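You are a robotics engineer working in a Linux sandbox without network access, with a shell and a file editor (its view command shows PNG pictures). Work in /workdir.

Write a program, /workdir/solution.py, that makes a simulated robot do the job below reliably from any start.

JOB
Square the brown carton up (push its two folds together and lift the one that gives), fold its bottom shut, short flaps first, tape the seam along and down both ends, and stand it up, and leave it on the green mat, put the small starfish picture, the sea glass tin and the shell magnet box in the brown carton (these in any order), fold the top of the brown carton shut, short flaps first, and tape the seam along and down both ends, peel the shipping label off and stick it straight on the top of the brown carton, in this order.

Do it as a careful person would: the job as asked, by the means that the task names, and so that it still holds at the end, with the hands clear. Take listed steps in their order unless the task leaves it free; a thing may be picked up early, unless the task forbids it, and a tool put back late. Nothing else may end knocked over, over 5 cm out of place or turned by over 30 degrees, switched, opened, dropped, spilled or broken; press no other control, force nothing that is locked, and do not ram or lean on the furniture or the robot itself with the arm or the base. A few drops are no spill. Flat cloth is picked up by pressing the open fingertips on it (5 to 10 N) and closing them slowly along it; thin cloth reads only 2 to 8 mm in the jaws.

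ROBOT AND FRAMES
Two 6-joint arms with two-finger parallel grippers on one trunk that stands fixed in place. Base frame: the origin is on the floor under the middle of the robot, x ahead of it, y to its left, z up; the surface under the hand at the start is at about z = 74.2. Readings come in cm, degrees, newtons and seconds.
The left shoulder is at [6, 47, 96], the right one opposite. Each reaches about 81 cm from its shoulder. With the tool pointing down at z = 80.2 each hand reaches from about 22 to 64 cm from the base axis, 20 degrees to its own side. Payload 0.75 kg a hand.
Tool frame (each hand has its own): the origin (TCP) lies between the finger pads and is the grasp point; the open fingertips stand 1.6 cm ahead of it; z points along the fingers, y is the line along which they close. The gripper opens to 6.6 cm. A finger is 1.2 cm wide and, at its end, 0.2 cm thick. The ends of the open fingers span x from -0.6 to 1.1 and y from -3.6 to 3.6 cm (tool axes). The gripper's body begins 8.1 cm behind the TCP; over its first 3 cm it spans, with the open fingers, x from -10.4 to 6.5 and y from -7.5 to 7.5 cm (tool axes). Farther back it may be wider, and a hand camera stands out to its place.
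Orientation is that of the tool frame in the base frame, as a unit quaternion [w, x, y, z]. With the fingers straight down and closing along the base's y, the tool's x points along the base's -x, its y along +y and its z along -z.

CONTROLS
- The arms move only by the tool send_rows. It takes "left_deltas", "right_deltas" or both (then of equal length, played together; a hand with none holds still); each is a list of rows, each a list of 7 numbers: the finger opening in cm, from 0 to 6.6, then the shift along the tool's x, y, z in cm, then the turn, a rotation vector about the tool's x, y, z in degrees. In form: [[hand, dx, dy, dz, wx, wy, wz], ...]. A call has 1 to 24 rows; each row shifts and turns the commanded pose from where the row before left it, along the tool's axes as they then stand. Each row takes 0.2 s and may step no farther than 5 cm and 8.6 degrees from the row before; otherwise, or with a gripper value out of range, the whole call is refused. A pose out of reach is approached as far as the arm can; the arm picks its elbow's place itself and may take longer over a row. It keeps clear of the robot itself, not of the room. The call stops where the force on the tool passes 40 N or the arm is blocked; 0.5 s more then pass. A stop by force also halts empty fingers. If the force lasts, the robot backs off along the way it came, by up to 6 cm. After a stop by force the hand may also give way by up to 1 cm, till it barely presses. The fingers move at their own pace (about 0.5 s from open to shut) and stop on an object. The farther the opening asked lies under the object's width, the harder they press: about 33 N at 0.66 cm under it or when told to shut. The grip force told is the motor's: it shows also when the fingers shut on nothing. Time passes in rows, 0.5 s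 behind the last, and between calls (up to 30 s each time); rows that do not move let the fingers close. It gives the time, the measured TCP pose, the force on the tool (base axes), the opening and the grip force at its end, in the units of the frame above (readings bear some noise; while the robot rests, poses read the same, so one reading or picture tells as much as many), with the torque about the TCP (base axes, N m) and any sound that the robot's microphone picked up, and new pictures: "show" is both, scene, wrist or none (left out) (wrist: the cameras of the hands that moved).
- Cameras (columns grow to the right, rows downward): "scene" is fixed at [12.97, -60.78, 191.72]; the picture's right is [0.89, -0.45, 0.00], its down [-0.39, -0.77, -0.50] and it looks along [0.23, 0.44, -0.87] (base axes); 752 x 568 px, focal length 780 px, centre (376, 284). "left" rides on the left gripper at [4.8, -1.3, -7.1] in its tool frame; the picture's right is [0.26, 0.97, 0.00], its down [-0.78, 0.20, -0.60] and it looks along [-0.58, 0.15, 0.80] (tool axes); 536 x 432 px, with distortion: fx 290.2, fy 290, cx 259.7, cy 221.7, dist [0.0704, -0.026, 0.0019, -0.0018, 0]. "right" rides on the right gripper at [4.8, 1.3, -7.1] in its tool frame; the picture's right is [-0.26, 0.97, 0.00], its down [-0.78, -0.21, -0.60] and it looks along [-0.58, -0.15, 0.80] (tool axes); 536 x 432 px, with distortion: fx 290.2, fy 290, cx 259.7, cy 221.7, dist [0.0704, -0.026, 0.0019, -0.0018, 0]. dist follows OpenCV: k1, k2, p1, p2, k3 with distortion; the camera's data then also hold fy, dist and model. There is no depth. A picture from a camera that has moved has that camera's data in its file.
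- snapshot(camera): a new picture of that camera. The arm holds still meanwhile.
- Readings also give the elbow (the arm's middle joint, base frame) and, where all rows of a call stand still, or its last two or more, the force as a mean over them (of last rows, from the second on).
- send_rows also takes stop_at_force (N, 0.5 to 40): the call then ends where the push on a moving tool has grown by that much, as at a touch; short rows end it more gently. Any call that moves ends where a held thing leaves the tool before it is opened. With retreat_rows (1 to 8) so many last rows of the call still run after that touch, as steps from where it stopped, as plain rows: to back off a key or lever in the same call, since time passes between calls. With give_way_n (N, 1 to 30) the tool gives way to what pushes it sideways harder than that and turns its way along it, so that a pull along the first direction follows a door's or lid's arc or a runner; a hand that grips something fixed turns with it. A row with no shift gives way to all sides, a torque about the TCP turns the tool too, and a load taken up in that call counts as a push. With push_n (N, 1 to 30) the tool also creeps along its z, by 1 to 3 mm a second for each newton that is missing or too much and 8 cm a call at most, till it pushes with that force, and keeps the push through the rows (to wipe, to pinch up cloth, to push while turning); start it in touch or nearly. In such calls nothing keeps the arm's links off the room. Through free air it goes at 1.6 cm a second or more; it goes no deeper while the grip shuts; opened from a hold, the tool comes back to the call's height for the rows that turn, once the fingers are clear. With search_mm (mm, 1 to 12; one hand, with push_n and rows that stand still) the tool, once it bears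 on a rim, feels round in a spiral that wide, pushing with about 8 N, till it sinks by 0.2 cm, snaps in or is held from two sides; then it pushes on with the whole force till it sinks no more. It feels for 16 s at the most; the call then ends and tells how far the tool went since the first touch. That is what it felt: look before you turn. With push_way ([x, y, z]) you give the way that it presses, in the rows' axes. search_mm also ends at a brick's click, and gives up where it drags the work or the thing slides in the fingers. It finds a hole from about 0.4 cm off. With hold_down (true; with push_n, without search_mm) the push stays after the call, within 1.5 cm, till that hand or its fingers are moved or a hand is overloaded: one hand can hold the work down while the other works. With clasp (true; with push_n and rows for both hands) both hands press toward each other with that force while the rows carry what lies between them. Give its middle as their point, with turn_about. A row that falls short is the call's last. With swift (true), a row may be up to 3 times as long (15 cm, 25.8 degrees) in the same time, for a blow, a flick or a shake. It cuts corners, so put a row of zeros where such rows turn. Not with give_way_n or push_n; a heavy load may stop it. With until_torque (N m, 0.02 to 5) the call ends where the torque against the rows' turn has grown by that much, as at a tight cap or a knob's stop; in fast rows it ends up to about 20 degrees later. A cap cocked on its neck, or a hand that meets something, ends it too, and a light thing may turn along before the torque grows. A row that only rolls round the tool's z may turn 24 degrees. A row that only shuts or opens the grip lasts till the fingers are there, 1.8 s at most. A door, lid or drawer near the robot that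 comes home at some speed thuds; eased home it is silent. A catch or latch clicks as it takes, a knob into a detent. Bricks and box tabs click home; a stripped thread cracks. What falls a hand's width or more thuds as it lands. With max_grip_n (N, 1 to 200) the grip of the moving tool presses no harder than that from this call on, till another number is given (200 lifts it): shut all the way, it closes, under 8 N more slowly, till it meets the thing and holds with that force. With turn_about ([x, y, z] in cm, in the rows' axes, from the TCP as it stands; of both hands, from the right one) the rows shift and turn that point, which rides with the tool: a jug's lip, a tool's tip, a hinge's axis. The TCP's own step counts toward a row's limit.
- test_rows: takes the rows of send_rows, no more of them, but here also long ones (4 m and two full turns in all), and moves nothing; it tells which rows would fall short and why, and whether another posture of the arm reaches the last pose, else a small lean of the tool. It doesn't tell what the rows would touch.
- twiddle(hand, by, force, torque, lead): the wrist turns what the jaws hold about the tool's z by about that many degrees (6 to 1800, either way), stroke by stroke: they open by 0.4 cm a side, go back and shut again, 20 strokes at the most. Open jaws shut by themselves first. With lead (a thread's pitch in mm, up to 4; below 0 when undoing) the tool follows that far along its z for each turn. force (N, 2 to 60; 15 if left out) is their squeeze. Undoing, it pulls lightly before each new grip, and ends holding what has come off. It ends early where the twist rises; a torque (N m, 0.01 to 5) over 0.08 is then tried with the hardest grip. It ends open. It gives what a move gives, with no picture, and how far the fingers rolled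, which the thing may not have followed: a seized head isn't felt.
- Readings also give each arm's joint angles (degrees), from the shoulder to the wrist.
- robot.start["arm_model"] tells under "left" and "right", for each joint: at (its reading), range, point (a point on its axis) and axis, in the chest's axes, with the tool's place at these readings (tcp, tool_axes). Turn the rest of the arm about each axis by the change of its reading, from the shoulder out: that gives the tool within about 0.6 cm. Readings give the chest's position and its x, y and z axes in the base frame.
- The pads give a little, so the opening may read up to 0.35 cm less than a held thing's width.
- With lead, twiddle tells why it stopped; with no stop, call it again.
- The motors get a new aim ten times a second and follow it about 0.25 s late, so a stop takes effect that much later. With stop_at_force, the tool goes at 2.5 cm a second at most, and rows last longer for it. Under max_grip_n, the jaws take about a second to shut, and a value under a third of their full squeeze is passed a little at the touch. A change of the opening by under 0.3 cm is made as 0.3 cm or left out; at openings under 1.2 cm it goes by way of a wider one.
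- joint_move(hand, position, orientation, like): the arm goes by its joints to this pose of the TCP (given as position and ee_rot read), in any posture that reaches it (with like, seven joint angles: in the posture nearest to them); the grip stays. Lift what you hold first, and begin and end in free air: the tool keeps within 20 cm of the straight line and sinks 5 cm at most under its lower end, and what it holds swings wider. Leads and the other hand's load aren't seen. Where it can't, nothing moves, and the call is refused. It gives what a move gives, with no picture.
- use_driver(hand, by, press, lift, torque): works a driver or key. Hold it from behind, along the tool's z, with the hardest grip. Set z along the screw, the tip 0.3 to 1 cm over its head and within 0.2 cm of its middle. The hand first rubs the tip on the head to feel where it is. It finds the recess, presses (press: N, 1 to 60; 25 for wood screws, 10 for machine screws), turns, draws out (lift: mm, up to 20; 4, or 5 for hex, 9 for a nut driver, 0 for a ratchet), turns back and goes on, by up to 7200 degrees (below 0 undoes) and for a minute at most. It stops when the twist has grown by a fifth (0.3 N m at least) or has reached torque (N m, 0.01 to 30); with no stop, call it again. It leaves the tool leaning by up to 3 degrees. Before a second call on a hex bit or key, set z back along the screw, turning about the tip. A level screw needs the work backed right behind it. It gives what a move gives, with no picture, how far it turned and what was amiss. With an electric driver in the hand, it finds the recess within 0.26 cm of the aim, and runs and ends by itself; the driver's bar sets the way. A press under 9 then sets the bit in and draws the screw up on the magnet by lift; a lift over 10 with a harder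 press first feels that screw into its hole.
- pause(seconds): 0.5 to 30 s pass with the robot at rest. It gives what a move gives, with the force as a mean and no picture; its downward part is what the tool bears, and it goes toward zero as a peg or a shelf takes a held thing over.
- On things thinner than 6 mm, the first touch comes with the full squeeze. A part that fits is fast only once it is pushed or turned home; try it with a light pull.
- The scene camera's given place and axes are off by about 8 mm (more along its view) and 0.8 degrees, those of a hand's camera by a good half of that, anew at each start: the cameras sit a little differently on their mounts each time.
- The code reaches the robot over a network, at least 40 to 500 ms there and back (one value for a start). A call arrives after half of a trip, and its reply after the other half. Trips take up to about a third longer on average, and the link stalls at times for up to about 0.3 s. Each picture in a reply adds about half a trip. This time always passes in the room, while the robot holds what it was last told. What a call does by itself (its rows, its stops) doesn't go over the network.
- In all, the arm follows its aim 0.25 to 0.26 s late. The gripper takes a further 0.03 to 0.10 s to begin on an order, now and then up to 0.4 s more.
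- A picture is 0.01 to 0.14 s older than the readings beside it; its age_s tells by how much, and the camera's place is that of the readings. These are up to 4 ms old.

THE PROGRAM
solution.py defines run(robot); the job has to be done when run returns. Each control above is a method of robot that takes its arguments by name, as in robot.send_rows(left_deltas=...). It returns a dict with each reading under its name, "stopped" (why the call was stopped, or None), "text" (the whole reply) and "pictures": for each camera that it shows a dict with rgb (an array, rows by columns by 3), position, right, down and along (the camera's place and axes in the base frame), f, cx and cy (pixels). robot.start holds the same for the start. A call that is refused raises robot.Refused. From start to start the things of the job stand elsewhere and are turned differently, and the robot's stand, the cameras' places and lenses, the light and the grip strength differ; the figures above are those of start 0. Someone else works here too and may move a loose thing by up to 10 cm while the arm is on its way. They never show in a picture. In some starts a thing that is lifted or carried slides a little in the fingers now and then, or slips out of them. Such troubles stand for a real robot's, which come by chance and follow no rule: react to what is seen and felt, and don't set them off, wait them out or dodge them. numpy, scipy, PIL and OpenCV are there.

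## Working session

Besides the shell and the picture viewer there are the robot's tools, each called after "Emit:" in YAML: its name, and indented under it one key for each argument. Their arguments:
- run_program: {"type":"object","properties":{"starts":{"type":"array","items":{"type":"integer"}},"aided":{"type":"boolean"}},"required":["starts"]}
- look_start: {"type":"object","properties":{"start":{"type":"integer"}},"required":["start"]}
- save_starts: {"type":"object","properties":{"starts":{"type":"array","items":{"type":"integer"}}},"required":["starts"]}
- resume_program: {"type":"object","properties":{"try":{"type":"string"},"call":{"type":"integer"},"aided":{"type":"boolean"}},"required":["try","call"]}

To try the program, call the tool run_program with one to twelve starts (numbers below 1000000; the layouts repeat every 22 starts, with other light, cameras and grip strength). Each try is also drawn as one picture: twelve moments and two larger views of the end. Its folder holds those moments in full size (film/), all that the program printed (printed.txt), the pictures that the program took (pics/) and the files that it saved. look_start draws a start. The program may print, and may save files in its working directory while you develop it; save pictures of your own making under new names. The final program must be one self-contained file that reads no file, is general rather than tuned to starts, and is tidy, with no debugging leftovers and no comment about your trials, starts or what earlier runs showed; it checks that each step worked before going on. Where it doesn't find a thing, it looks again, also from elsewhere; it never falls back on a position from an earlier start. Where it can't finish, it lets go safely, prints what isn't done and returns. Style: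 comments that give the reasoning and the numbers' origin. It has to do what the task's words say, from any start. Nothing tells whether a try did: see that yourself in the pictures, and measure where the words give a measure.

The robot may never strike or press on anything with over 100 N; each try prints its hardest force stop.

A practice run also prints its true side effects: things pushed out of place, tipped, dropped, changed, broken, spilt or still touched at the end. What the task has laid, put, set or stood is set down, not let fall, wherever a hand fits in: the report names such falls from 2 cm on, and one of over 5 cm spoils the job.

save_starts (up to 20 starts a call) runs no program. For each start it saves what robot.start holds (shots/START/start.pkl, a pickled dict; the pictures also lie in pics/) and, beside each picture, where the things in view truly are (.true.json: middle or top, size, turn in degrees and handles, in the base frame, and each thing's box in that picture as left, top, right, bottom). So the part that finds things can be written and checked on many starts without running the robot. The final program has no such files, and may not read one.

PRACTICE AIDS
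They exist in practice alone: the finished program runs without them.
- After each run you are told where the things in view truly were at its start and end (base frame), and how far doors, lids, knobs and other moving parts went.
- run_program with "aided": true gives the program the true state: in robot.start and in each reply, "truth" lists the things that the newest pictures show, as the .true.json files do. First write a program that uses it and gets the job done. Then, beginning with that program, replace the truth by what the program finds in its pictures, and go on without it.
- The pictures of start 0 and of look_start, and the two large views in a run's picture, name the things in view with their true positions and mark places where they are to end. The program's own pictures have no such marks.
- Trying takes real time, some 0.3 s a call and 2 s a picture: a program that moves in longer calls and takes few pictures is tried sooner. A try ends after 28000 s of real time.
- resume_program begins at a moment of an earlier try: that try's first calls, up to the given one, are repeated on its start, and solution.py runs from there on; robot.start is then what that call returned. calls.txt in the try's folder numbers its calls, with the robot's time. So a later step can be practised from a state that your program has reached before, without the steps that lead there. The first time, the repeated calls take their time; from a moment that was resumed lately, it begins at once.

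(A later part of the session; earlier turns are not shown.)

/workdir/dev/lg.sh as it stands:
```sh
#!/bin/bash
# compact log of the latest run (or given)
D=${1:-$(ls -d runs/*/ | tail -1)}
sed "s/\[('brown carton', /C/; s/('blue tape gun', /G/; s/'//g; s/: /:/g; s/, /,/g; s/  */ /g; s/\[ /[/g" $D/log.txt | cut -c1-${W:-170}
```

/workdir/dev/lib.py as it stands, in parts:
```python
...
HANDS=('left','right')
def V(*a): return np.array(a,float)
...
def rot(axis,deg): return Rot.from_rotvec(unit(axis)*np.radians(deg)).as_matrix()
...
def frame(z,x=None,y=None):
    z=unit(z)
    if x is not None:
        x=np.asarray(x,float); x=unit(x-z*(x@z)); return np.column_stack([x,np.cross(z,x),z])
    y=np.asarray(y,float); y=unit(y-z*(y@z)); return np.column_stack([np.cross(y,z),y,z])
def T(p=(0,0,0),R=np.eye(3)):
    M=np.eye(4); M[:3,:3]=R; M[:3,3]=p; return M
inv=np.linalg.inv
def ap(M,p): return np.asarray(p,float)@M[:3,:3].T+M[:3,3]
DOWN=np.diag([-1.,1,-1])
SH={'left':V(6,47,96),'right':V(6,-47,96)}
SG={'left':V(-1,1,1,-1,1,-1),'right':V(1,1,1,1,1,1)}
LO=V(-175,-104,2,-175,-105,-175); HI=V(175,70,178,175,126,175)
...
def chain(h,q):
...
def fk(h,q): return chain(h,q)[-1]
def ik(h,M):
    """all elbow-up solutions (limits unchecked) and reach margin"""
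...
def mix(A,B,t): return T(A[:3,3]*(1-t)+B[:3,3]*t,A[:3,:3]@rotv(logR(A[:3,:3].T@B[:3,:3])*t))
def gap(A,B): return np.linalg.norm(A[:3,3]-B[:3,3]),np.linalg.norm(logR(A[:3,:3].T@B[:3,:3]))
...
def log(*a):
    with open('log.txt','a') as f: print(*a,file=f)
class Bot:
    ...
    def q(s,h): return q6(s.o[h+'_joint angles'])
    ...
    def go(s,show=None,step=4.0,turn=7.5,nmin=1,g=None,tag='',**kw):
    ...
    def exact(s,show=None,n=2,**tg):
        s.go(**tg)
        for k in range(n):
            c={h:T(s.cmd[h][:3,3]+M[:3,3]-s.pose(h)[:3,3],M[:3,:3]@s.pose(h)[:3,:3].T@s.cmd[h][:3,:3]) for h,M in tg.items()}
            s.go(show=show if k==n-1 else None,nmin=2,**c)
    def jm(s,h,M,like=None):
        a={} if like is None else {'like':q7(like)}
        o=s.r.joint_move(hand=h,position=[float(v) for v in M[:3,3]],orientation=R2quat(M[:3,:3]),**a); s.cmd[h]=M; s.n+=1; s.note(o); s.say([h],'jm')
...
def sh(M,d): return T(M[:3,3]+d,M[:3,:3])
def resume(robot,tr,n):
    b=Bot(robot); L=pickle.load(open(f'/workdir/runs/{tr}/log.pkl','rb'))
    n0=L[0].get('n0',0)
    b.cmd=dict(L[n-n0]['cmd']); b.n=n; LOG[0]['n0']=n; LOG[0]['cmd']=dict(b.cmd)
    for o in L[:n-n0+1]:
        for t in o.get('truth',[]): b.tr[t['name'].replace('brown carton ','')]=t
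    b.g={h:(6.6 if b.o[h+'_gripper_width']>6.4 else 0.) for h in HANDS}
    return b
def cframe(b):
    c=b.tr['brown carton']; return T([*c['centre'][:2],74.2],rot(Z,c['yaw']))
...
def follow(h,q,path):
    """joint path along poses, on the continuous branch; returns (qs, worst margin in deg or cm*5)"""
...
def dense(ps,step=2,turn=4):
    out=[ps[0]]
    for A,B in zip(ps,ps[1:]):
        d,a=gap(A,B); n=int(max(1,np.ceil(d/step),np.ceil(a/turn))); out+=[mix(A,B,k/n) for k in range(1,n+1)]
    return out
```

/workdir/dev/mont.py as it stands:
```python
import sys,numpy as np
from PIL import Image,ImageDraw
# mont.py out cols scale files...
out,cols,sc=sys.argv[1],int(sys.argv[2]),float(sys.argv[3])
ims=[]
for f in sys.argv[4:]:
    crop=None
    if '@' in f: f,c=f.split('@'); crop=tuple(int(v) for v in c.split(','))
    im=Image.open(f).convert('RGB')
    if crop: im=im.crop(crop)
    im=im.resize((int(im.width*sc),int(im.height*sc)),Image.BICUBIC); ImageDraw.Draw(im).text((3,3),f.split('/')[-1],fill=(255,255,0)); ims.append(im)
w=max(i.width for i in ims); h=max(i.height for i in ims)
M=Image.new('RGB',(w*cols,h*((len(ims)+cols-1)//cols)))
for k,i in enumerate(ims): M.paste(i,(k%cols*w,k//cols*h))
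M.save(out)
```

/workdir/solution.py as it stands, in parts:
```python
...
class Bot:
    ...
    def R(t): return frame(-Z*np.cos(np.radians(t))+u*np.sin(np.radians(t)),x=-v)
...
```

```bash
cd /workdir; cat >> dev/lib.py <<'E'
def best(h,M,near=None):
    s,m=ik(h,M); s=[(min((q-LO).min(),(HI-q).min()),q) for q in s]
    return max(s,key=lambda a:a[0]-(0 if near is None else np.abs(a[1]-near).sum()*0.2))[1]
def chk(b,h,path,tag=''):
    qs,w=follow(h,b.q(h),dense([b.cmd[h]]+path))
    if w<3: log('LIMIT',tag,h,round(w,1),qs.min(0).round(),qs.max(0).round())
    return w
E
cat > dev/e7.py <<'E'
def run(robot):
    b=resume(robot,'017_start7',33)
    C=cframe(b); u,v=C[:3,0],C[:3,1]
    bw=ap(inv(C),b.tr['back wall']['centre']); log(bw)
    P=lambda *a: ap(C,V(*a))
    b.go(right=T([30,-35,100],DOWN))
    d=rot(Z,-35)@v
    opts=[frame(d,y=s*Z) for s in (1,-1)]
    Rg=max(opts,key=lambda R:R[:,0]@u)   # D405 away from the box
    G=T(P(bw[0]-3,-10.3,bw[2]),Rg)
    b.g['left']=3.5
    b.go(left=sh(b.cmd['left'],Z*12-u*3))
    b.jm('left',sh(G,-v*7-u*3),best('left',G))
    b.exact(left=sh(G,-v*4),n=2,show='both')
    b.go(left=sh(b.cmd['left'],v*4),step=1)
    b.go(left=b.cmd['left'],g=0,nmin=5,show='wrist')
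    mid=T(P(bw[0]/2,0,7.7),C[:3,:3]); H=inv(mid)@G
    end=T([40,-8,74.2+12.1],rot(Z,-35)@rot(X,-90))
    a=sh(mid,Z*5); e=sh(end,Z*3); m=sh(mix(a,e,0.5),Z*5)
    path=[a@H]+[mix(a,m,k/3)@H for k in (1,2,3)]+[mix(m,e,k/3)@H for k in (1,2,3)]
    chk(b,'left',path)
    b.go(left=path,step=2,turn=5,show='scene')
    b.exact(left=sh(end,Z*1.5)@H,n=1,show='scene')
    b.go(left=sh(b.cmd['left'],-Z*2.5),step=0.5,show='scene')
    b.go(left=b.cmd['left'],g=4,nmin=4)
    b.go(left=sh(b.cmd['left'],Z*8+Y*3),show='scene'); 
    b.go(left=T([30,25,100],DOWN),show='scene')
    for n,t in b.tr.items():
        if 'pivot' in t: log(n,t['centre'],t['pivot'],t['axis'])
E
cat dev/lib.py dev/e7.py > solution.py
```

```text
(no output)
```

Emit:
resume_program:
  try: "017_start7"
  call: 33
  aided: true

```text
start 7: the program ran to its end; ended at 116 s after 16 calls; force stops 0; side effects: none; picture: runs/018_start7/film.png
truly, at the start (base frame, cm): brown carton middle [47.6, -3.5, 74.4], turned -98.0 degrees; green mat top [47.8, -6.5, 74.2], turned -90.0 degrees; small starfish picture middle [34.0, 24.7, 75.6], turned -88.0 degrees; brown carton inside top [43.4, -2.9, 82.0], turned -98.0 degrees; sea glass tin middle [33.1, 36.7, 75.8], turned 51.0 degrees; shell magnet box middle [43.6, 24.9, 75.6], turned -105.0 degrees; shipping label middle [67.3, 18.4, 81.5], turned -74.0 degrees; brown carton left bottom flap middle [39.9, 1.1, 75.0], turned to 0.0 degrees (shut 90.0, open 0.0); brown carton back bottom flap middle [37.0, -17.1, 75.3], turned to 0.0 degrees (shut 90.0, open 0.0); brown carton front bottom flap middle [39.0, -2.3, 74.4], turned to 0.0 degrees (shut 90.0, open 0.0); brown carton right bottom flap middle [36.9, -20.7, 74.6], turned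 to -0.0 degrees (shut 90.0, open 0.0); brown carton left wall middle [48.1, 0.0, 75.0], turned to 2.0 degrees (shut 90.0, open 0.0); brown carton back wall middle [45.5, -18.3, 75.3], turned to 178.0 degrees (shut 90.0, open 0.0); brown carton right wall middle [45.0, -21.8, 74.6], turned to 2.0 degrees (shut 90.0, open 0.0); brown carton left top flap middle [56.2, -1.1, 75.0], turned to 0.0 degrees (shut 90.0, open 0.0); label feeder middle [69.8, 19.1, 77.7], turned -74.0 degrees
truly, at the end (base frame, cm): brown carton middle [46.7, -5.4, 74.4], turned -83.0 degrees; small starfish picture middle [34.0, 24.7, 75.6], turned -88.0 degrees; sea glass tin middle [33.1, 36.7, 75.8], turned 51.0 degrees; shipping label middle [67.3, 18.4, 81.5], turned -74.0 degrees; brown carton left bottom flap middle [37.6, 0.9, 81.1], turned to 1.4 degrees (shut 90.0, open 0.0); brown carton back wall middle [47.5, -12.8, 87.8], turned to 119.7 degrees (shut 90.0, open 0.0); brown carton back bottom flap middle [39.0, -13.8, 87.8], turned to 0.0 degrees (shut 90.0, open 0.0); brown carton back top flap middle [56.1, -11.8, 87.8], turned to 0.0 degrees (shut 90.0, open 0.0); brown carton right bottom flap middle [40.2, -21.2, 81.0], turned to 0.0 degrees (shut 90.0, open 0.0); brown carton front bottom flap middle [38.1, -6.4, 74.4], turned to 0.1 degrees (shut 90.0, open 0.0); brown carton right wall middle [48.4, -20.2, 81.0], turned to 60.3 degrees (shut 90.0, open 0.0); brown carton front top flap middle [55.3, -4.4, 74.4], turned to 0.1 degrees (shut 90.0, open 0.0); blue tape gun middle [49.0, -42.3, 76.9], turned 17.0 degrees; brown carton right top flap middle [56.6, -19.3, 81.0], turned to -0.0 degrees (shut 90.0, open 0.0); label feeder middle [69.8, 19.1, 77.7], turned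 -74.0 degrees
truly, parts that move: brown carton left bottom flap turns from 90 (shut) to 0 (open) degrees: 0 at the start, 0 to 1.4 on the way, 1.4 at the end; brown carton back bottom flap turns from 90 (shut) to 0 (open) degrees: 0 at the start, 0 to 0 on the way, 0 at the end; brown carton front bottom flap turns from 90 (shut) to 0 (open) degrees: 0 at the start, 0 to 0.1 on the way, 0.1 at the end; brown carton right bottom flap turns from 90 (shut) to 0 (open) degrees: -0 at the start, -0 to -0 on the way, 0 at the end; brown carton left wall turns from 90 (shut) to 0 (open) degrees: 2 at the start, 2 to 135 on the way, 56.5 at the end; brown carton back wall turns from 90 (shut) to 0 (open) degrees: 178 at the start, 45 to 178 on the way, 119.7 at the end; brown carton right wall turns from 90 (shut) to 0 (open) degrees: 2 at the start, 2 to 135 on the way, 60.3 at the end; brown carton left top flap turns from 90 (shut) to 0 (open) degrees: 0 at the start, 0 to 0 on the way, 0 at the end
```

```bash
cd /workdir; dev/lg.sh; python3 dev/mont.py tmp/m.png 3 0.55 $(ls $(ls -d runs/*/ | tail -1)pics/*.png | tail -9)
```

```text
[5.26 0.02 14.6 ]
34 r [30.3 -34.7 99.6] e [0.3 0.3 -0.4] F [4 2 1] g0.0 
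35 l [52.6 18.7 92. ] e [-0.4 -0.2 -2.3] F [-1 0 -2] g3.5 
36 jm l [32.5 2.1 87.9] e [0.1 0.1 -0.9] F [0 -2 1] g3.5 
37 l [34.7 -1. 88.3] e [-0.2 0.4 -0.5] F [-1 2 2] g3.5 
38 l [34.9 -1.5 88.5] e [-0.3 0.3 -0.8] F [-1 2 0] g3.5 
39 l [35. -1.4 88.6] e [-0.2 0.3 -1. ] F [-1 1 1] g3.5 
 lw:58 C[46.2,-5.3,74.4],-83.0,0)]
40 l [38.9 -2.1 89. ] e [-0.2 0.3 -0.6] F [-2 3 3] g3.5 
41 l [39. -2.1 88.9] e [-0.2 0.2 -0.7] F [-1 2 0] g0.0 
 C[46.7,-5.4,74.4],-83.0,0)]
42 l [43. -2.8 100.6] e [-0.3 0. -0.8] F [-3 5 -1] g0.0 
43 l [43.4 -2.1 98.8] e [-0.3 0.1 -0.8] F [-4 4 -2] g0.0 
 C[46.7,-5.4,74.4],-83.0,0)]
44 l [43.4 -2.2 97.9] e [-0.2 -0. -0.2] F [1 0 1] g0.0 
45 l [43.6 -2.1 97.7] e [-0.2 0. -0.6] F [0 1 1] g0.0 
 C[46.7,-5.4,74.4],-83.0,0)]
46 l [43.8 -2.2 95.5] e [-0.1 -0.1 -0.3] F [0 -1 1] g0.0 
 C[46.7,-5.4,74.4],-83.0,0)]
47 l [43.8 -2.1 95.1] e [-0.1 0. -0.6] F [2 -1 1] g4.0 
48 l [43.8 0.7 100.2] e [-0.1 -0.2 -3.5] F [-1 1 -2] g4.0 
 C[46.7,-5.4,74.4],-83.0,0)]
!! left hand out of reach,approached as far as the arm can:row 4 (row 4:joint 4 at its end (1 is at the shoulder); short by 1.4 cm and 8.0 degrees)
49 l [41.8 4.1 100.7] e [11.8 -20.9 0.7] F [3 -5 0] g4.0 
 C[46.7,-5.4,74.4],-83.0,0)]
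left wall [45.9,1.5,80.9] [46.4,-2.7,87.1] [-0.99,-0.12,0.0]
right wall [48.4,-20.2,81.0] [47.9,-16.4,74.5] [-0.99,-0.12,0.0]
right bottom flap [40.2,-21.2,81.0] [44.0,-20.7,81.0] [-0.06,0.49,-0.87]
right top flap [56.6,-19.3,81.0] [52.8,-19.7,81.0] [0.06,-0.49,0.87]
back wall [47.5,-12.8,87.8] [48.8,-23.7,87.6] [-0.99,-0.12,0.0]
back bottom flap [39.0,-13.8,87.8] [42.8,-13.4,87.8] [0.12,-0.99,0.0]
back top flap [56.1,-11.8,87.8] [52.3,-12.2,87.8] [-0.12,0.99,0.0]
front top flap [55.3,-4.4,74.4] [51.5,-4.9,74.4] [0.12,-0.99,0.0]
front bottom flap [38.1,-6.4,74.4] [41.9,-6.0,74.4] [-0.12,0.99,0.0]
left bottom flap [37.6,0.9,81.1] [41.4,1.5,81.2] [0.06,-0.49,0.87]
left top flap [54.1,2.5,80.9] [50.3,2.1,80.9] [-0.06,0.55,-0.83]
```

View /workdir/tmp/m.png

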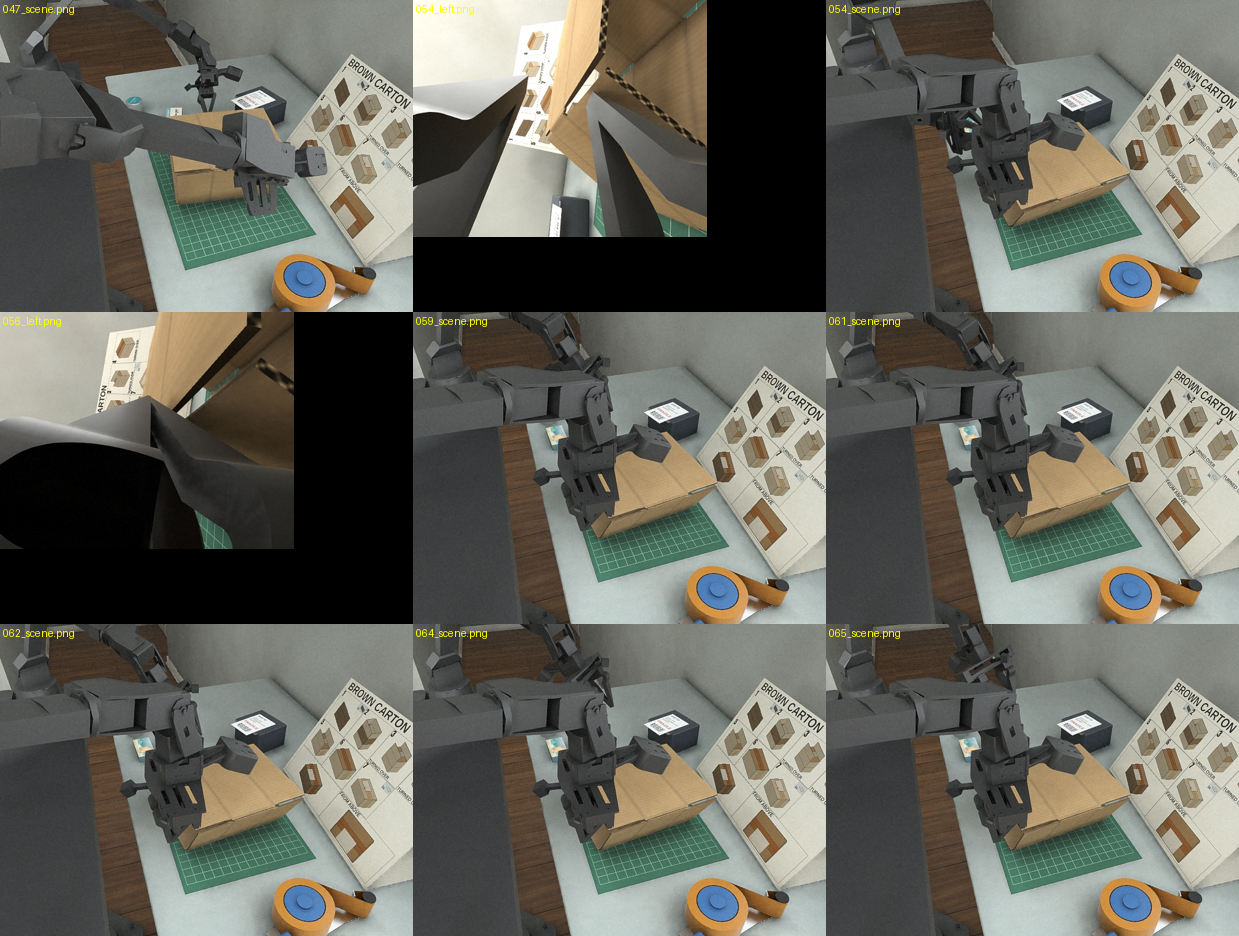

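```bash
cd /workdir; cat >> dev/lib.py <<'E'
# ---- planner
LINKS=[(None,2),((0,0,0),1),((6,0,30),1),((0,0,20),2),((0,0,10),1),((0,0,10.5),2)]
def chains(h,Q):
    A=np.radians(np.atleast_2d(Q)*SG[h]); n=len(A); p=np.tile(SH[h],(n,1)); R=np.tile(np.eye(3),(n,1,1)); out=[]
    for k,(off,ax) in enumerate(LINKS):
        if off is not None: p=p+R@V(*off)
        R=R@Rot.from_rotvec(A[:,k:k+1]*np.eye(3)[ax]).as_matrix(); out.append((p,R))
    out.append((p+R@V(0,0,9.5),R)); return out
def hand_balls(g):
    w=g/2
    B=[(0.25,s*(w+0.2),1.0,0.7) for s in(-1,1)]+[(0,s*(w+0.7),-1.5,1.2) for s in(-1,1)]+[(0,s*(w+1.3),-5,2) for s in(-1,1)]
    B+=[(0,y,-10.3,2.6) for y in(-5,0,5)]+[(-7.6,0,-10.6,3.2),(-4,0,-12,2.5),(4.8,0,-8.8,2.4),(0,0,-14.5,3.6),(0,0,-20,4)]
    return np.array(B)
def balls(h,Q,g,load=None):
    c=chains(h,Q); B=hand_balls(g) if load is None else np.vstack([hand_balls(g),load])
    p,R=c[-1]; P=[p[:,None]+np.einsum('nij,kj->nki',R,B[:,:3])]; r=list(B[:,3])
    for a,b,ts,rad in ((2,4,(0,.2,.4,.6,.8),4.),(1,2,(.4,.7),5.)):
        P.append(np.stack([c[a][0]*(1-t)+c[b][0]*t for t in ts],1)); r+=[rad]*len(ts)
    return np.concatenate(P,1),np.array(r)
def clearance(P,r,boxes,other):
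    d=(P[...,2]-74-r).min(1)
    for M,half in boxes:
        e=np.abs((P-M[:3,3])@M[:3,:3])-half
        d=np.minimum(d,(np.linalg.norm(np.maximum(e,0),axis=-1)+np.minimum(e.max(-1),0)-r).min(1))
    if other is not None:
        d=np.minimum(d,(np.linalg.norm(P[:,:,None]-other[0][0],axis=-1)-r[:,None]-other[1]).min((1,2))-1.5)
    return d
WT=V(1,1,0.8,0.35,0.4,0.25)
def jline(qs,step=3.):
    out=[qs[0][None]]
    for a,b in zip(qs,qs[1:]):
        n=int(np.ceil(np.abs((b-a)*WT).sum()/step))+1; out.append(np.linspace(a,b,n+1)[1:])
    return np.vstack(out)
def plan(q0,q1,free,margin=3.):
    c0,c1=free(np.array([q0,q1])); rng=np.random.default_rng(0)
    def ok(qs):
        Q=jline(qs); need=np.minimum(margin,np.minimum(c0-0.3+0.12*np.abs((Q-q0)*WT).sum(1),c1-0.3+0.12*np.abs((Q-q1)*WT).sum(1)))
        return (free(Q)>=need).all()
    if ok([q0,q1]): return [q0,q1]
    for s in (8,16,30,50):
        c=[]
        for k in range(250):
            ts=(rng.uniform(.2,.8),) if k%2 else (rng.uniform(0,.3),rng.uniform(.7,1)); d=rng.normal(size=6)*s/np.sqrt(WT)-V(0,s,0,0,0,0)
            c.append([q0]+[np.clip(q0+(q1-q0)*t+d+rng.normal(size=6)*s/2,LO+8,HI-8) for t in ts]+[q1])
        c.sort(key=lambda qs:np.linalg.norm(np.diff(qs,axis=0)*WT,axis=1).sum())
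        for qs in c:
            if ok(qs): return qs
def posture(h,path,near):
    c=[(follow(h,q,dense(path))[1],q) for q in ik(h,path[0])[0]]
    w,q=max(c,key=lambda a:min(a[0],8)*100-np.abs((a[1]-near)*WT).sum())
    if w<3: log('LIMIT',h,round(w,1),q.round())
    return q
PLATFORM=(T([-10,0,70]),V(26,70,14))
PARK={'left':V(5,-25,110,0,80,0),'right':V(-5,-25,110,0,80,0)}
def travel(b,h,goal,then=(),boxes=(),g=None,load=None,show=None):
    o='left' if h=='right' else 'right'
    if g is not None: b.g[h]=g
    q0=follow(h,b.q(h),[b.cmd[h]])[0][0]
    q1=goal if goal.ndim==1 else posture(h,[goal]+list(then),q0)
    other=balls(o,b.q(o),b.g[o]); free=lambda Q: clearance(*balls(h,Q,b.g[h],load),list(boxes)+[PLATFORM],other)
    qs=plan(q0,q1,free)
    if qs is None: raise RuntimeError('no path %s'%free(np.array([q0,q1])))
    Q=jline(qs,0.7); p,R=chains(h,Q)[-1]; ps=[T(a,c) for a,c in zip(p,R)]; keep=[b.cmd[h]]; kq=Q[0]
    for k in range(1,len(ps)):
        if k==len(ps)-1: keep.append(ps[k]); break
        d,a=gap(keep[-1],ps[k+1])
        if d>3.9 or a>7.4 or np.abs(Q[k+1]-kq).max()>9: keep.append(ps[k]); kq=Q[k]
    b.go(**{h:keep[1:]},show=show,tag='travel%d'%len(qs))
    if np.abs(b.q(h)-q1).max()>10: log('POSTURE',b.q(h).round(),q1.round())
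E
python3 - <<'E'
s=open('/workdir/dev/e7.py').read()
s=s.replace("b.go(right=T([30,-35,100],DOWN))","bx=[(C@T([2.6,0,7.4]),V(13.8,12.2,7.5))]; travel(b,'right',PARK['right'],boxes=bx)")
s=s.replace("""    b.g['left']=3.5
    b.go(left=sh(b.cmd['left'],Z*12-u*3))
    b.jm('left',sh(G,-v*7-u*3),best('left',G))
    b.exact(left=sh(G,-v*4),n=2,show='both')
    b.go(left=sh(b.cmd['left'],v*4),step=1)
    b.go(left=b.cmd['left'],g=0,nmin=5,show='wrist')
""","")
s=s.replace("    chk(b,'left',path)\n","""    travel(b,'left',sh(G,-v*6),then=[G]+path,boxes=bx,g=3.5)
    b.exact(left=sh(G,-v*4.5),n=2,show='both')
    b.go(left=sh(b.cmd['left'],v*4.5),step=1)
    b.go(left=b.cmd['left'],g=0,nmin=5,show='wrist')
""")
s=s.replace("""    b.go(left=sh(b.cmd['left'],Z*8+Y*3),show='scene'); 
    b.go(left=T([30,25,100],DOWN),show='scene')
""","""    b.go(left=b.cmd['left']@T([0,0,-6]),show='scene')
    travel(b,'left',PARK['left'],boxes=[(end,V(13.8,12.2,7.5))],show='scene')
""")
open('/workdir/dev/e7.py','w').write(s)
E
cat dev/lib.py dev/e7.py > solution.py
```

```text
(no output)
```

Emit:
resume_program:
  try: "017_start7"
  call: 33
  aided: true

```text
start 7: the program ran to its end; ended at 128 s after 18 calls; force stops 0; side effects: none; picture: runs/019_start7/film.png
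truly, at the start (base frame, cm): brown carton middle [47.6, -3.5, 74.4], turned -98.0 degrees; green mat top [47.8, -6.5, 74.2], turned -90.0 degrees; small starfish picture middle [34.0, 24.7, 75.6], turned -88.0 degrees; brown carton inside top [43.4, -2.9, 82.0], turned -98.0 degrees; sea glass tin middle [33.1, 36.7, 75.8], turned 51.0 degrees; shell magnet box middle [43.6, 24.9, 75.6], turned -105.0 degrees; shipping label middle [67.3, 18.4, 81.5], turned -74.0 degrees; brown carton left bottom flap middle [39.9, 1.1, 75.0], turned to 0.0 degrees (shut 90.0, open 0.0); brown carton back bottom flap middle [37.0, -17.1, 75.3], turned to 0.0 degrees (shut 90.0, open 0.0); brown carton front bottom flap middle [39.0, -2.3, 74.4], turned to 0.0 degrees (shut 90.0, open 0.0); brown carton right bottom flap middle [36.9, -20.7, 74.6], turned to -0.0 degrees (shut 90.0, open 0.0); brown carton left wall middle [48.1, 0.0, 75.0], turned to 2.0 degrees (shut 90.0, open 0.0); brown carton back wall middle [45.5, -18.3, 75.3], turned to 178.0 degrees (shut 90.0, open 0.0); brown carton right wall middle [45.0, -21.8, 74.6], turned to 2.0 degrees (shut 90.0, open 0.0); brown carton left top flap middle [56.2, -1.1, 75.0], turned to 0.0 degrees (shut 90.0, open 0.0); label feeder middle [69.8, 19.1, 77.7], turned -74.0 degrees
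truly, at the end (base frame, cm): brown carton middle [48.6, 1.3, 86.6], turned -51.0 degrees; green mat top [47.8, -6.5, 74.2], turned -90.0 degrees; small starfish picture middle [34.0, 24.7, 75.6], turned -88.0 degrees; shell magnet box middle [43.6, 24.9, 75.6], turned -105.0 degrees; brown carton left bottom flap middle [47.4, 15.1, 94.8], turned to -1.5 degrees (shut 90.0, open 0.0); blue tape gun middle [49.0, -42.3, 76.9], turned 17.0 degrees; brown carton left wall middle [47.4, 15.0, 86.6], turned to 91.0 degrees (shut 90.0, open 0.0); brown carton left top flap middle [47.5, 15.0, 78.4], turned to 0.6 degrees (shut 90.0, open 0.0)
truly, parts that move: brown carton left bottom flap turns from 90 (shut) to 0 (open) degrees: 0 at the start, -1.8 to 0 on the way, -1.5 at the end; brown carton back bottom flap turns from 90 (shut) to 0 (open) degrees: 0 at the start, -6.5 to 95.6 on the way, 50.1 at the end; brown carton front bottom flap turns from 90 (shut) to 0 (open) degrees: 0 at the start, -3.4 to 0.1 on the way, -1.3 at the end; brown carton right bottom flap turns from 90 (shut) to 0 (open) degrees: -0 at the start, -0 to -0 on the way, 0 at the end; brown carton left wall turns from 90 (shut) to 0 (open) degrees: 2 at the start, 2 to 94.4 on the way, 91 at the end; brown carton back wall turns from 90 (shut) to 0 (open) degrees: 178 at the start, 85.6 to 178 on the way, 89 at the end; brown carton right wall turns from 90 (shut) to 0 (open) degrees: 2 at the start, 2 to 94.4 on the way, 91.7 at the end; brown carton left top flap turns from 90 (shut) to 0 (open) degrees: 0 at the start, 0 to 0.6 on the way, 0.6 at the end
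```

```bash
cd /workdir; dev/lg.sh; python3 dev/mont.py tmp/m.png 3 0.55 $(ls $(ls -d runs/*/ | tail -1)pics/*.png | tail -6)
```

```text
[5.26 0.02 14.6 ]
34 travel2 r [34. -49.3 108.5] e [0.3 0.1 -0.5] F [4 1 2] g0.0 
35 travel4 l [36.1 -12.3 97.5] e [0.4 -0.2 -2.5] F [2 -4 -3] g3.5 
36 travel4 l [33. -1.1 87.4] e [0.1 0. -1.4] F [1 -2 -2] g3.5 
37 l [34.2 -0.9 87.5] e [-0.2 0.4 -1.3] F [-1 1 -1] g3.5 
38 l [34.5 -1.3 88.1] e [-0.2 0.4 -2. ] F [-1 1 -4] g3.5 
39 l [34.5 -1.4 88.9] e [-0.1 0.3 -1.9] F [0 0 -2] g3.5 
 lw:70 C[49.4,-1.4,74.4],-99.0,0)]
40 l [38.9 -2.3 91. ] e [-0.2 0.1 0.2] F [-3 2 1] g3.5 
41 l [38.9 -2.4 90.8] e [-0.1 0.1 -0. ] F [-1 2 1] g0.2 
 bb:2 lw:79 C[50.9,-3.6,76.1],-96.0,0)]
42 l [43.6 -2.6 103.6] e [0.2 -0. 2.7] F [-2 5 11] g0.7 
43 l [44. -2.1 103.3] e [0.3 0. 3.7] F [-2 5 15] g1.0 
 ft:9 lw:94 C[41.6,-8.2,83.8],-52.0,55)]
44 l [44. -2.3 102.7] e [0.4 -0.2 4.6] F [1 -1 20] g1.2 
45 l [43.2 -2.5 95.3] e [-0. -0.5 1.8] F [0 0 3] g0.0 stopped in row 2 (left hand):the held thing left the tool; the commanded pose is now the measured one 
46 l [43.2 -2.5 95.2] e [-0.1 -0.5 1.7] F [2 -5 6] g0.0 
 bb:83 ft:9 lw:93 C[42.1,-6.7,84.2],-52.0,58)]
47 l [43.2 -2.6 93.6] e [-0.1 -0.6 2.6] F [0 -3 13] g0.0 
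 bb:96 ft:9 lb:-2 lw:92 C[41.7,-6.9,83.8],-52.0,55)]
48 l [43.2 -2.3 92.6] e [-0.1 -0.3 1.6] F [-2 0 4] g4.0 
49 l [41. -0.5 94.9] e [0.2 -0.2 -1.3] F [3 -4 0] g4.0 
 bb:50 ft:3 lw:92 C[43.8,-2.4,85.1],-51.0,62)]
50 travel2 l [42.9 28.1 114. ] e [0.3 -0. -0.1] F [3 -1 1] g4.0 
51 travel2 l [34. 44.6 108.9] e [0.2 -0. -0.1] F [3 0 2] g4.0 
 lw:91 C[48.6,1.3,86.6],-51.0,90)]
left wall [47.4,15.0,86.6] [53.3,19.7,86.6] [0.0,0.0,1.0]
left top flap [47.5,15.0,78.4] [47.4,15.0,82.2] [-0.76,-0.64,0.0]
right wall [56.0,-6.7,88.7] [50.8,-10.9,85.1] [-0.37,-0.29,0.88]
right bottom flap [61.5,-2.4,94.8] [61.5,-2.4,91.0] [-0.76,-0.64,0.0]
right top flap [59.0,-4.3,81.4] [57.6,-5.5,84.8] [0.67,0.57,0.47]
back wall [60.4,11.3,86.6] [67.1,2.6,86.6] [0.0,0.0,1.0]
back bottom flap [58.1,9.4,93.9] [60.4,11.3,91.4] [0.63,-0.78,0.0]
back top flap [60.3,11.2,78.0] [60.4,11.3,81.8] [-0.63,0.78,0.0]
front top flap [47.1,0.2,77.5] [45.6,-1.0,80.8] [0.62,-0.78,0.0]
front bottom flap [48.6,1.3,95.2] [48.6,1.3,91.4] [-0.63,0.78,0.0]
left bottom flap [47.4,15.1,94.8] [47.4,15.0,91.0] [0.76,0.64,0.0]
```

View /workdir/tmp/m.png

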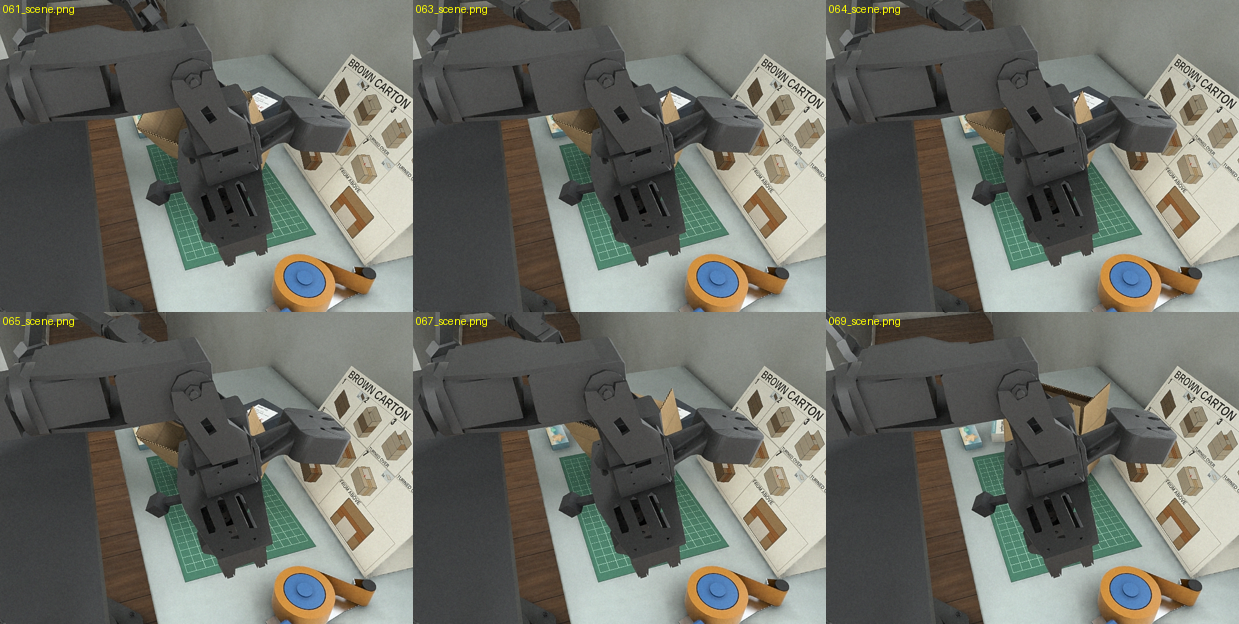

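```bash
cd /workdir; cat > dev/e8.py <<'E'
def run(robot):
    b=Bot(robot); rng=np.random.default_rng(1)
    q={h:b.q(h) for h in HANDS}; D=[]
    for k in range(70):
        tg={}
        for h in HANDS:
            s=1 if h=='left' else -1
            for _ in range(5000):
                sc=(25,6,6,2,2)[k%5]
                n=q[h]+rng.normal(size=6)*sc*V(0.6,1,1,1.3,1,1.3)
                M=fk(h,n); P,r=balls(h,n,6.6)
                if (n>LO+10).all() and (n<HI-10).all() and n[2]>35 and n[4]>20 and M[0,3]>25 and (P[0,:,2]-r).min()>87 and M[2,3]<112 and (s*P[0,:,1]-r).min()>3 and (P[0,:,0]+r).max()<62 and s*M[1,3]<50: break
            else: n=q[h]
            tg[h]=n
        m=max(1,int(max(np.abs((tg[h]-q[h])*V(1,1,1,1,1,1)).sum() for h in HANDS)/5)+1)
        b.go(**{h:[fk(h,q[h]+(tg[h]-q[h])*i/m) for i in range(1,m+1)] for h in HANDS},step=5,turn=8.5)
        for h in HANDS: D.append((h,q[h],tg[h],b.q(h),b.o[h+'_wrist_force'],b.o[h+'_torque']))
        q=tg
    pickle.dump(D,open('D.pkl','wb'))
E
cat dev/lib.py dev/e8.py > solution.py
```

```text
(no output)
```

Emit:
run_program:
  starts: [7,0]
  aided: true

```text
start 7: the program ran to its end; ended at 181 s after 77 calls; force stops 0; side effects: none; picture: runs/020_start7/film.png
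truly, at the start (base frame, cm): brown carton middle [47.6, -3.5, 74.4], turned -98.0 degrees; green mat top [47.8, -6.5, 74.2], turned -90.0 degrees; small starfish picture middle [34.0, 24.7, 75.6], turned -88.0 degrees; brown carton inside top [43.4, -2.9, 82.0], turned -98.0 degrees; sea glass tin middle [33.1, 36.7, 75.8], turned 51.0 degrees; shell magnet box middle [43.6, 24.9, 75.6], turned -105.0 degrees; shipping label middle [67.3, 18.4, 81.5], turned -74.0 degrees; brown carton left bottom flap middle [39.9, 1.1, 75.0], turned to 0.0 degrees (shut 90.0, open 0.0); brown carton back bottom flap middle [37.0, -17.1, 75.3], turned to 0.0 degrees (shut 90.0, open 0.0); brown carton front bottom flap middle [39.0, -2.3, 74.4], turned to 0.0 degrees (shut 90.0, open 0.0); brown carton right bottom flap middle [36.9, -20.7, 74.6], turned to -0.0 degrees (shut 90.0, open 0.0); brown carton left wall middle [48.1, 0.0, 75.0], turned to 2.0 degrees (shut 90.0, open 0.0); brown carton back wall middle [45.5, -18.3, 75.3], turned to 178.0 degrees (shut 90.0, open 0.0); brown carton right wall middle [45.0, -21.8, 74.6], turned to 2.0 degrees (shut 90.0, open 0.0); brown carton left top flap middle [56.2, -1.1, 75.0], turned to 0.0 degrees (shut 90.0, open 0.0); label feeder middle [69.8, 19.1, 77.7], turned -74.0 degrees
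truly, at the end (base frame, cm): brown carton middle [47.6, -3.5, 74.4], turned -98.0 degrees; green mat top [47.8, -6.5, 74.2], turned -90.0 degrees; small starfish picture middle [34.0, 24.7, 75.6], turned -88.0 degrees; brown carton inside top [43.4, -2.9, 82.0], turned -98.0 degrees; sea glass tin middle [33.1, 36.7, 75.8], turned 51.0 degrees; shell magnet box middle [43.6, 24.9, 75.6], turned -105.0 degrees; shipping label middle [67.3, 18.4, 81.5], turned -74.0 degrees; brown carton right bottom flap middle [36.9, -20.7, 74.6], turned to -0.0 degrees (shut 90.0, open 0.0); brown carton back bottom flap middle [37.0, -17.1, 75.3], turned to 0.0 degrees (shut 90.0, open 0.0); brown carton right wall middle [45.0, -21.8, 74.6], turned to 2.0 degrees (shut 90.0, open 0.0); brown carton back wall middle [45.5, -18.3, 75.3], turned to 178.0 degrees (shut 90.0, open 0.0); blue tape gun middle [49.0, -42.3, 76.9], turned 17.0 degrees; brown carton left bottom flap middle [39.9, 1.1, 75.0], turned to 0.0 degrees (shut 90.0, open 0.0); brown carton right top flap middle [53.2, -22.9, 74.6], turned to -0.0 degrees (shut 90.0, open 0.0); brown carton back top flap middle [54.1, -19.5, 75.3], turned to 0.0 degrees (shut 90.0, open 0.0)
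truly, parts that move: brown carton left bottom flap turns from 90 (shut) to 0 (open) degrees: 0 at the start, 0 to 0 on the way, 0 at the end; brown carton back bottom flap turns from 90 (shut) to 0 (open) degrees: 0 at the start, 0 to 0 on the way, 0 at the end; brown carton front bottom flap turns from 90 (shut) to 0 (open) degrees: 0 at the start, 0 to 0 on the way, 0 at the end; brown carton right bottom flap turns from 90 (shut) to 0 (open) degrees: -0 at the start, -0 to -0 on the way, -0 at the end; brown carton left wall turns from 90 (shut) to 0 (open) degrees: 2 at the start, 2 to 2 on the way, 2 at the end; brown carton back wall turns from 90 (shut) to 0 (open) degrees: 178 at the start, 178 to 178 on the way, 178 at the end; brown carton right wall turns from 90 (shut) to 0 (open) degrees: 2 at the start, 2 to 2 on the way, 2 at the end; brown carton left top flap turns from 90 (shut) to 0 (open) degrees: 0 at the start, 0 to 0 on the way, 0 at the end

start 0: the program ran to its end; ended at 175 s after 77 calls; force stops 0; side effects: none; picture: runs/020_start0/film.png
truly, at the start (base frame, cm): brown carton middle [41.6, -6.6, 74.4], turned -109.0 degrees; green mat top [42.8, -1.5, 74.2], turned -90.0 degrees; small starfish picture middle [30.9, 25.2, 75.6], turned -174.0 degrees; brown carton inside top [37.6, -5.3, 82.0], turned -109.0 degrees; sea glass tin middle [45.2, 34.5, 75.8], turned -127.0 degrees; shell magnet box middle [35.5, 41.8, 75.6], turned -58.0 degrees; shipping label middle [62.9, 25.7, 81.5], turned -67.0 degrees; brown carton left bottom flap middle [34.9, -0.7, 75.0], turned to 0.0 degrees (shut 90.0, open 0.0); brown carton front bottom flap middle [33.4, -3.9, 74.4], turned to 0.0 degrees (shut 90.0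, open 0.0); brown carton left wall middle [42.7, -3.3, 75.0], turned to 2.0 degrees (shut 90.0, open 0.0); brown carton back bottom flap middle [28.6, -18.1, 75.3], turned to 0.0 degrees (shut 90.0, open 0.0); brown carton back wall middle [36.8, -20.8, 75.3], turned to 178.0 degrees (shut 90.0, open 0.0); brown carton left top flap middle [50.5, -5.9, 75.0], turned to 0.0 degrees (shut 90.0, open 0.0); brown carton front top flap middle [49.8, -9.4, 74.4], turned to 0.0 degrees (shut 90.0, open 0.0); brown carton right bottom flap middle [27.8, -21.5, 74.6], turned to -0.0 degrees (shut 90.0, open 0.0); brown carton right wall middle [35.6, -24.2, 74.6], turned to 2.0 degrees (shut 90.0, open 0.0)
truly, at the end (base frame, cm): brown carton middle [41.6, -6.6, 74.4], turned -109.0 degrees; green mat top [42.8, -1.5, 74.2], turned -90.0 degrees; small starfish picture middle [30.9, 25.2, 75.6], turned -174.0 degrees; brown carton inside top [37.6, -5.3, 82.0], turned -109.0 degrees; sea glass tin middle [45.2, 34.5, 75.8], turned -127.0 degrees; shell magnet box middle [35.5, 41.8, 75.6], turned -58.0 degrees; shipping label middle [62.9, 25.7, 81.5], turned -67.0 degrees; blue tape gun middle [48.7, -40.3, 76.9], turned 26.0 degrees; brown carton right top flap middle [43.5, -26.8, 74.6], turned to -0.0 degrees (shut 90.0, open 0.0); brown carton back top flap middle [45.0, -23.6, 75.3], turned to 0.0 degrees (shut 90.0, open 0.0); brown carton right wall middle [35.6, -24.2, 74.6], turned to 2.0 degrees (shut 90.0, open 0.0); brown carton back wall middle [36.8, -20.8, 75.3], turned to 178.0 degrees (shut 90.0, open 0.0); brown carton front top flap middle [49.8, -9.4, 74.4], turned to 0.0 degrees (shut 90.0, open 0.0); brown carton right bottom flap middle [27.8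, -21.5, 74.6], turned to -0.0 degrees (shut 90.0, open 0.0); brown carton back bottom flap middle [28.6, -18.1, 75.3], turned to 0.0 degrees (shut 90.0, open 0.0); brown carton left bottom flap middle [34.9, -0.7, 75.0], turned to 0.0 degrees (shut 90.0, open 0.0)
truly, parts that move: brown carton left bottom flap turns from 90 (shut) to 0 (open) degrees: 0 at the start, 0 to 0 on the way, 0 at the end; brown carton front bottom flap turns from 90 (shut) to 0 (open) degrees: 0 at the start, 0 to 0 on the way, 0 at the end; brown carton left wall turns from 90 (shut) to 0 (open) degrees: 2 at the start, 2 to 2 on the way, 2 at the end; brown carton back bottom flap turns from 90 (shut) to 0 (open) degrees: 0 at the start, 0 to 0 on the way, 0 at the end; brown carton back wall turns from 90 (shut) to 0 (open) degrees: 178 at the start, 178 to 178 on the way, 178 at the end; brown carton left top flap turns from 90 (shut) to 0 (open) degrees: 0 at the start, 0 to 0 on the way, 0 at the end; brown carton front top flap turns from 90 (shut) to 0 (open) degrees: 0 at the start, 0 to 0 on the way, 0 at the end; brown carton right bottom flap turns from 90 (shut) to 0 (open) degrees: -0 at the start, -0 to -0 on the way, -0 at the end
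```

```bash
cd /workdir; grep -h '!!' runs/02[01]*/log.txt | cut -c1-200 | head -5; cat > dev/jfit.py <<'E'
import sys,glob; sys.path.insert(0,'dev')
from lib import *
def grav(h,q):
    ch=chain(h,q); ax=[2,1,1,2,1,2]
    ms=[(1,V(3,0,18),0.8),(2,V(0,0,10),0.6),(3,V(0,0,6),0.4),(5,V(-0.5,0,-1),0.9)]
    return V(*[sum(m*9.81*np.cross(ap(ch[k],p)-ch[i][:3,3],-Z)@ch[i][:3,ax[i]]/100 for k,p,m in ms if k>=i)*SG[h][i] for i in range(6)])
im=np.full((800,1500,3),255,np.uint8)
for r,f in enumerate(sorted(glob.glob('runs/02[01]*/D.pkl'))):
  D=pickle.load(open(f,'rb'))
  for hi,h in enumerate(HANDS):
    d=[x for x in D if x[0]==h]; qp=np.array([x[3] for x in d[:-1]]); d=d[1:]
    qc=np.array([x[2] for x in d]); q=np.array([x[3] for x in d]); G=np.array([grav(h,x) for x in q]); e=q-qc; mv=q-qp; s=np.sign(mv)*(np.abs(mv)>0.7)
    for j in range(6):
        k=(s[:,j]!=0)&(np.abs(e).max(1)<6); A=np.column_stack([np.ones(len(q)),G[:,j],s[:,j],s[:,j]*np.abs(G[:,j])])[k]
        c=np.linalg.lstsq(A,e[k,j],rcond=1e-3)[0]
        print(r,h[0],j,'1,G,s,s|G|',np.round(c,2),'rms %.2f'%np.std(A@c-e[k,j]),'G',G[:,j].min().round(1),G[:,j].max().round(1))
        ox,oy=125+250*j,100+200*(2*r+hi); cv2.line(im,(ox-120,oy),(ox+120,oy),(0,0,0)); cv2.line(im,(ox,oy-90),(ox,oy+90),(0,0,0))
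        for i in range(len(q)): cv2.circle(im,(int(ox+np.clip(mv[i,j],-20,20)*5.5),int(oy-np.clip(e[i,j],-3,3)*30)),2,(0,0,255),-1)
cv2.imwrite('tmp/m.png',im)
E
python3 dev/jfit.py
```

```text
0 l 0 1,G,s,s|G| [ 0.03  0.   -0.14  0.  ] rms 0.13 G -0.0 -0.0
0 l 1 1,G,s,s|G| [-0.49  0.16 -0.53 -0.07] rms 0.21 G 2.4 10.2
0 l 2 1,G,s,s|G| [ 0.52 -0.27 -0.64  0.09] rms 0.42 G 2.8 4.4
0 l 3 1,G,s,s|G| [ 0.2   0.09 -0.12 -0.12] rms 0.23 G -0.8 0.6
0 l 4 1,G,s,s|G| [ 0.21  0.45 -0.19 -0.05] rms 0.24 G -0.7 0.2
0 l 5 1,G,s,s|G| [-0.05 -6.81 -0.19 -3.09] rms 0.31 G -0.0 0.0
0 r 0 1,G,s,s|G| [-0.2   0.   -0.14  0.  ] rms 0.25 G 0.0 0.0
0 r 1 1,G,s,s|G| [-0.36  0.11 -0.48 -0.05] rms 0.33 G 2.1 10.5
0 r 2 1,G,s,s|G| [-0.88  0.25 -0.73  0.06] rms 0.28 G 3.0 4.9
0 r 3 1,G,s,s|G| [ 0.97  0.1   0.17 -0.68] rms 0.69 G -0.7 0.7
0 r 4 1,G,s,s|G| [-0.13 -0.39 -0.25 -0.08] rms 0.38 G -0.6 0.7
0 r 5 1,G,s,s|G| [ -0.55 -13.44  -0.38  16.2 ] rms 0.59 G -0.0 0.0
1 l 0 1,G,s,s|G| [ 0.11  0.   -0.08  0.  ] rms 0.23 G -0.0 -0.0
1 l 1 1,G,s,s|G| [-0.23  0.13 -0.67 -0.06] rms 0.18 G 0.6 8.8
1 l 2 1,G,s,s|G| [-0.43  0.1  -0.66  0.06] rms 0.18 G 1.8 4.9
1 l 3 1,G,s,s|G| [ 0.09 -0.48 -0.19 -0.04] rms 0.37 G -0.3 0.7
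1 l 4 1,G,s,s|G| [ 0.19  0.07 -0.23 -0.07] rms 0.23 G -0.8 0.4
1 l 5 1,G,s,s|G| [ 0.01 -2.01 -0.23  0.88] rms 0.39 G -0.0 0.0
1 r 0 1,G,s,s|G| [-0.35  0.   -0.15  0.  ] rms 0.17 G 0.0 0.0
1 r 1 1,G,s,s|G| [-0.8   0.18 -0.65 -0.06] rms 0.16 G 1.1 10.4
1 r 2 1,G,s,s|G| [-0.91  0.28 -0.12 -0.05] rms 0.31 G 3.1 4.8
1 r 3 1,G,s,s|G| [ 0.6   0.25 -0.08 -0.33] rms 0.27 G -0.5 0.4
1 r 4 1,G,s,s|G| [-0.2  -0.26 -0.14 -0.26] rms 0.34 G -0.6 0.6
1 r 5 1,G,s,s|G| [-0.41 -5.76 -0.16  0.75] rms 0.28 G -0.0 0.0
```

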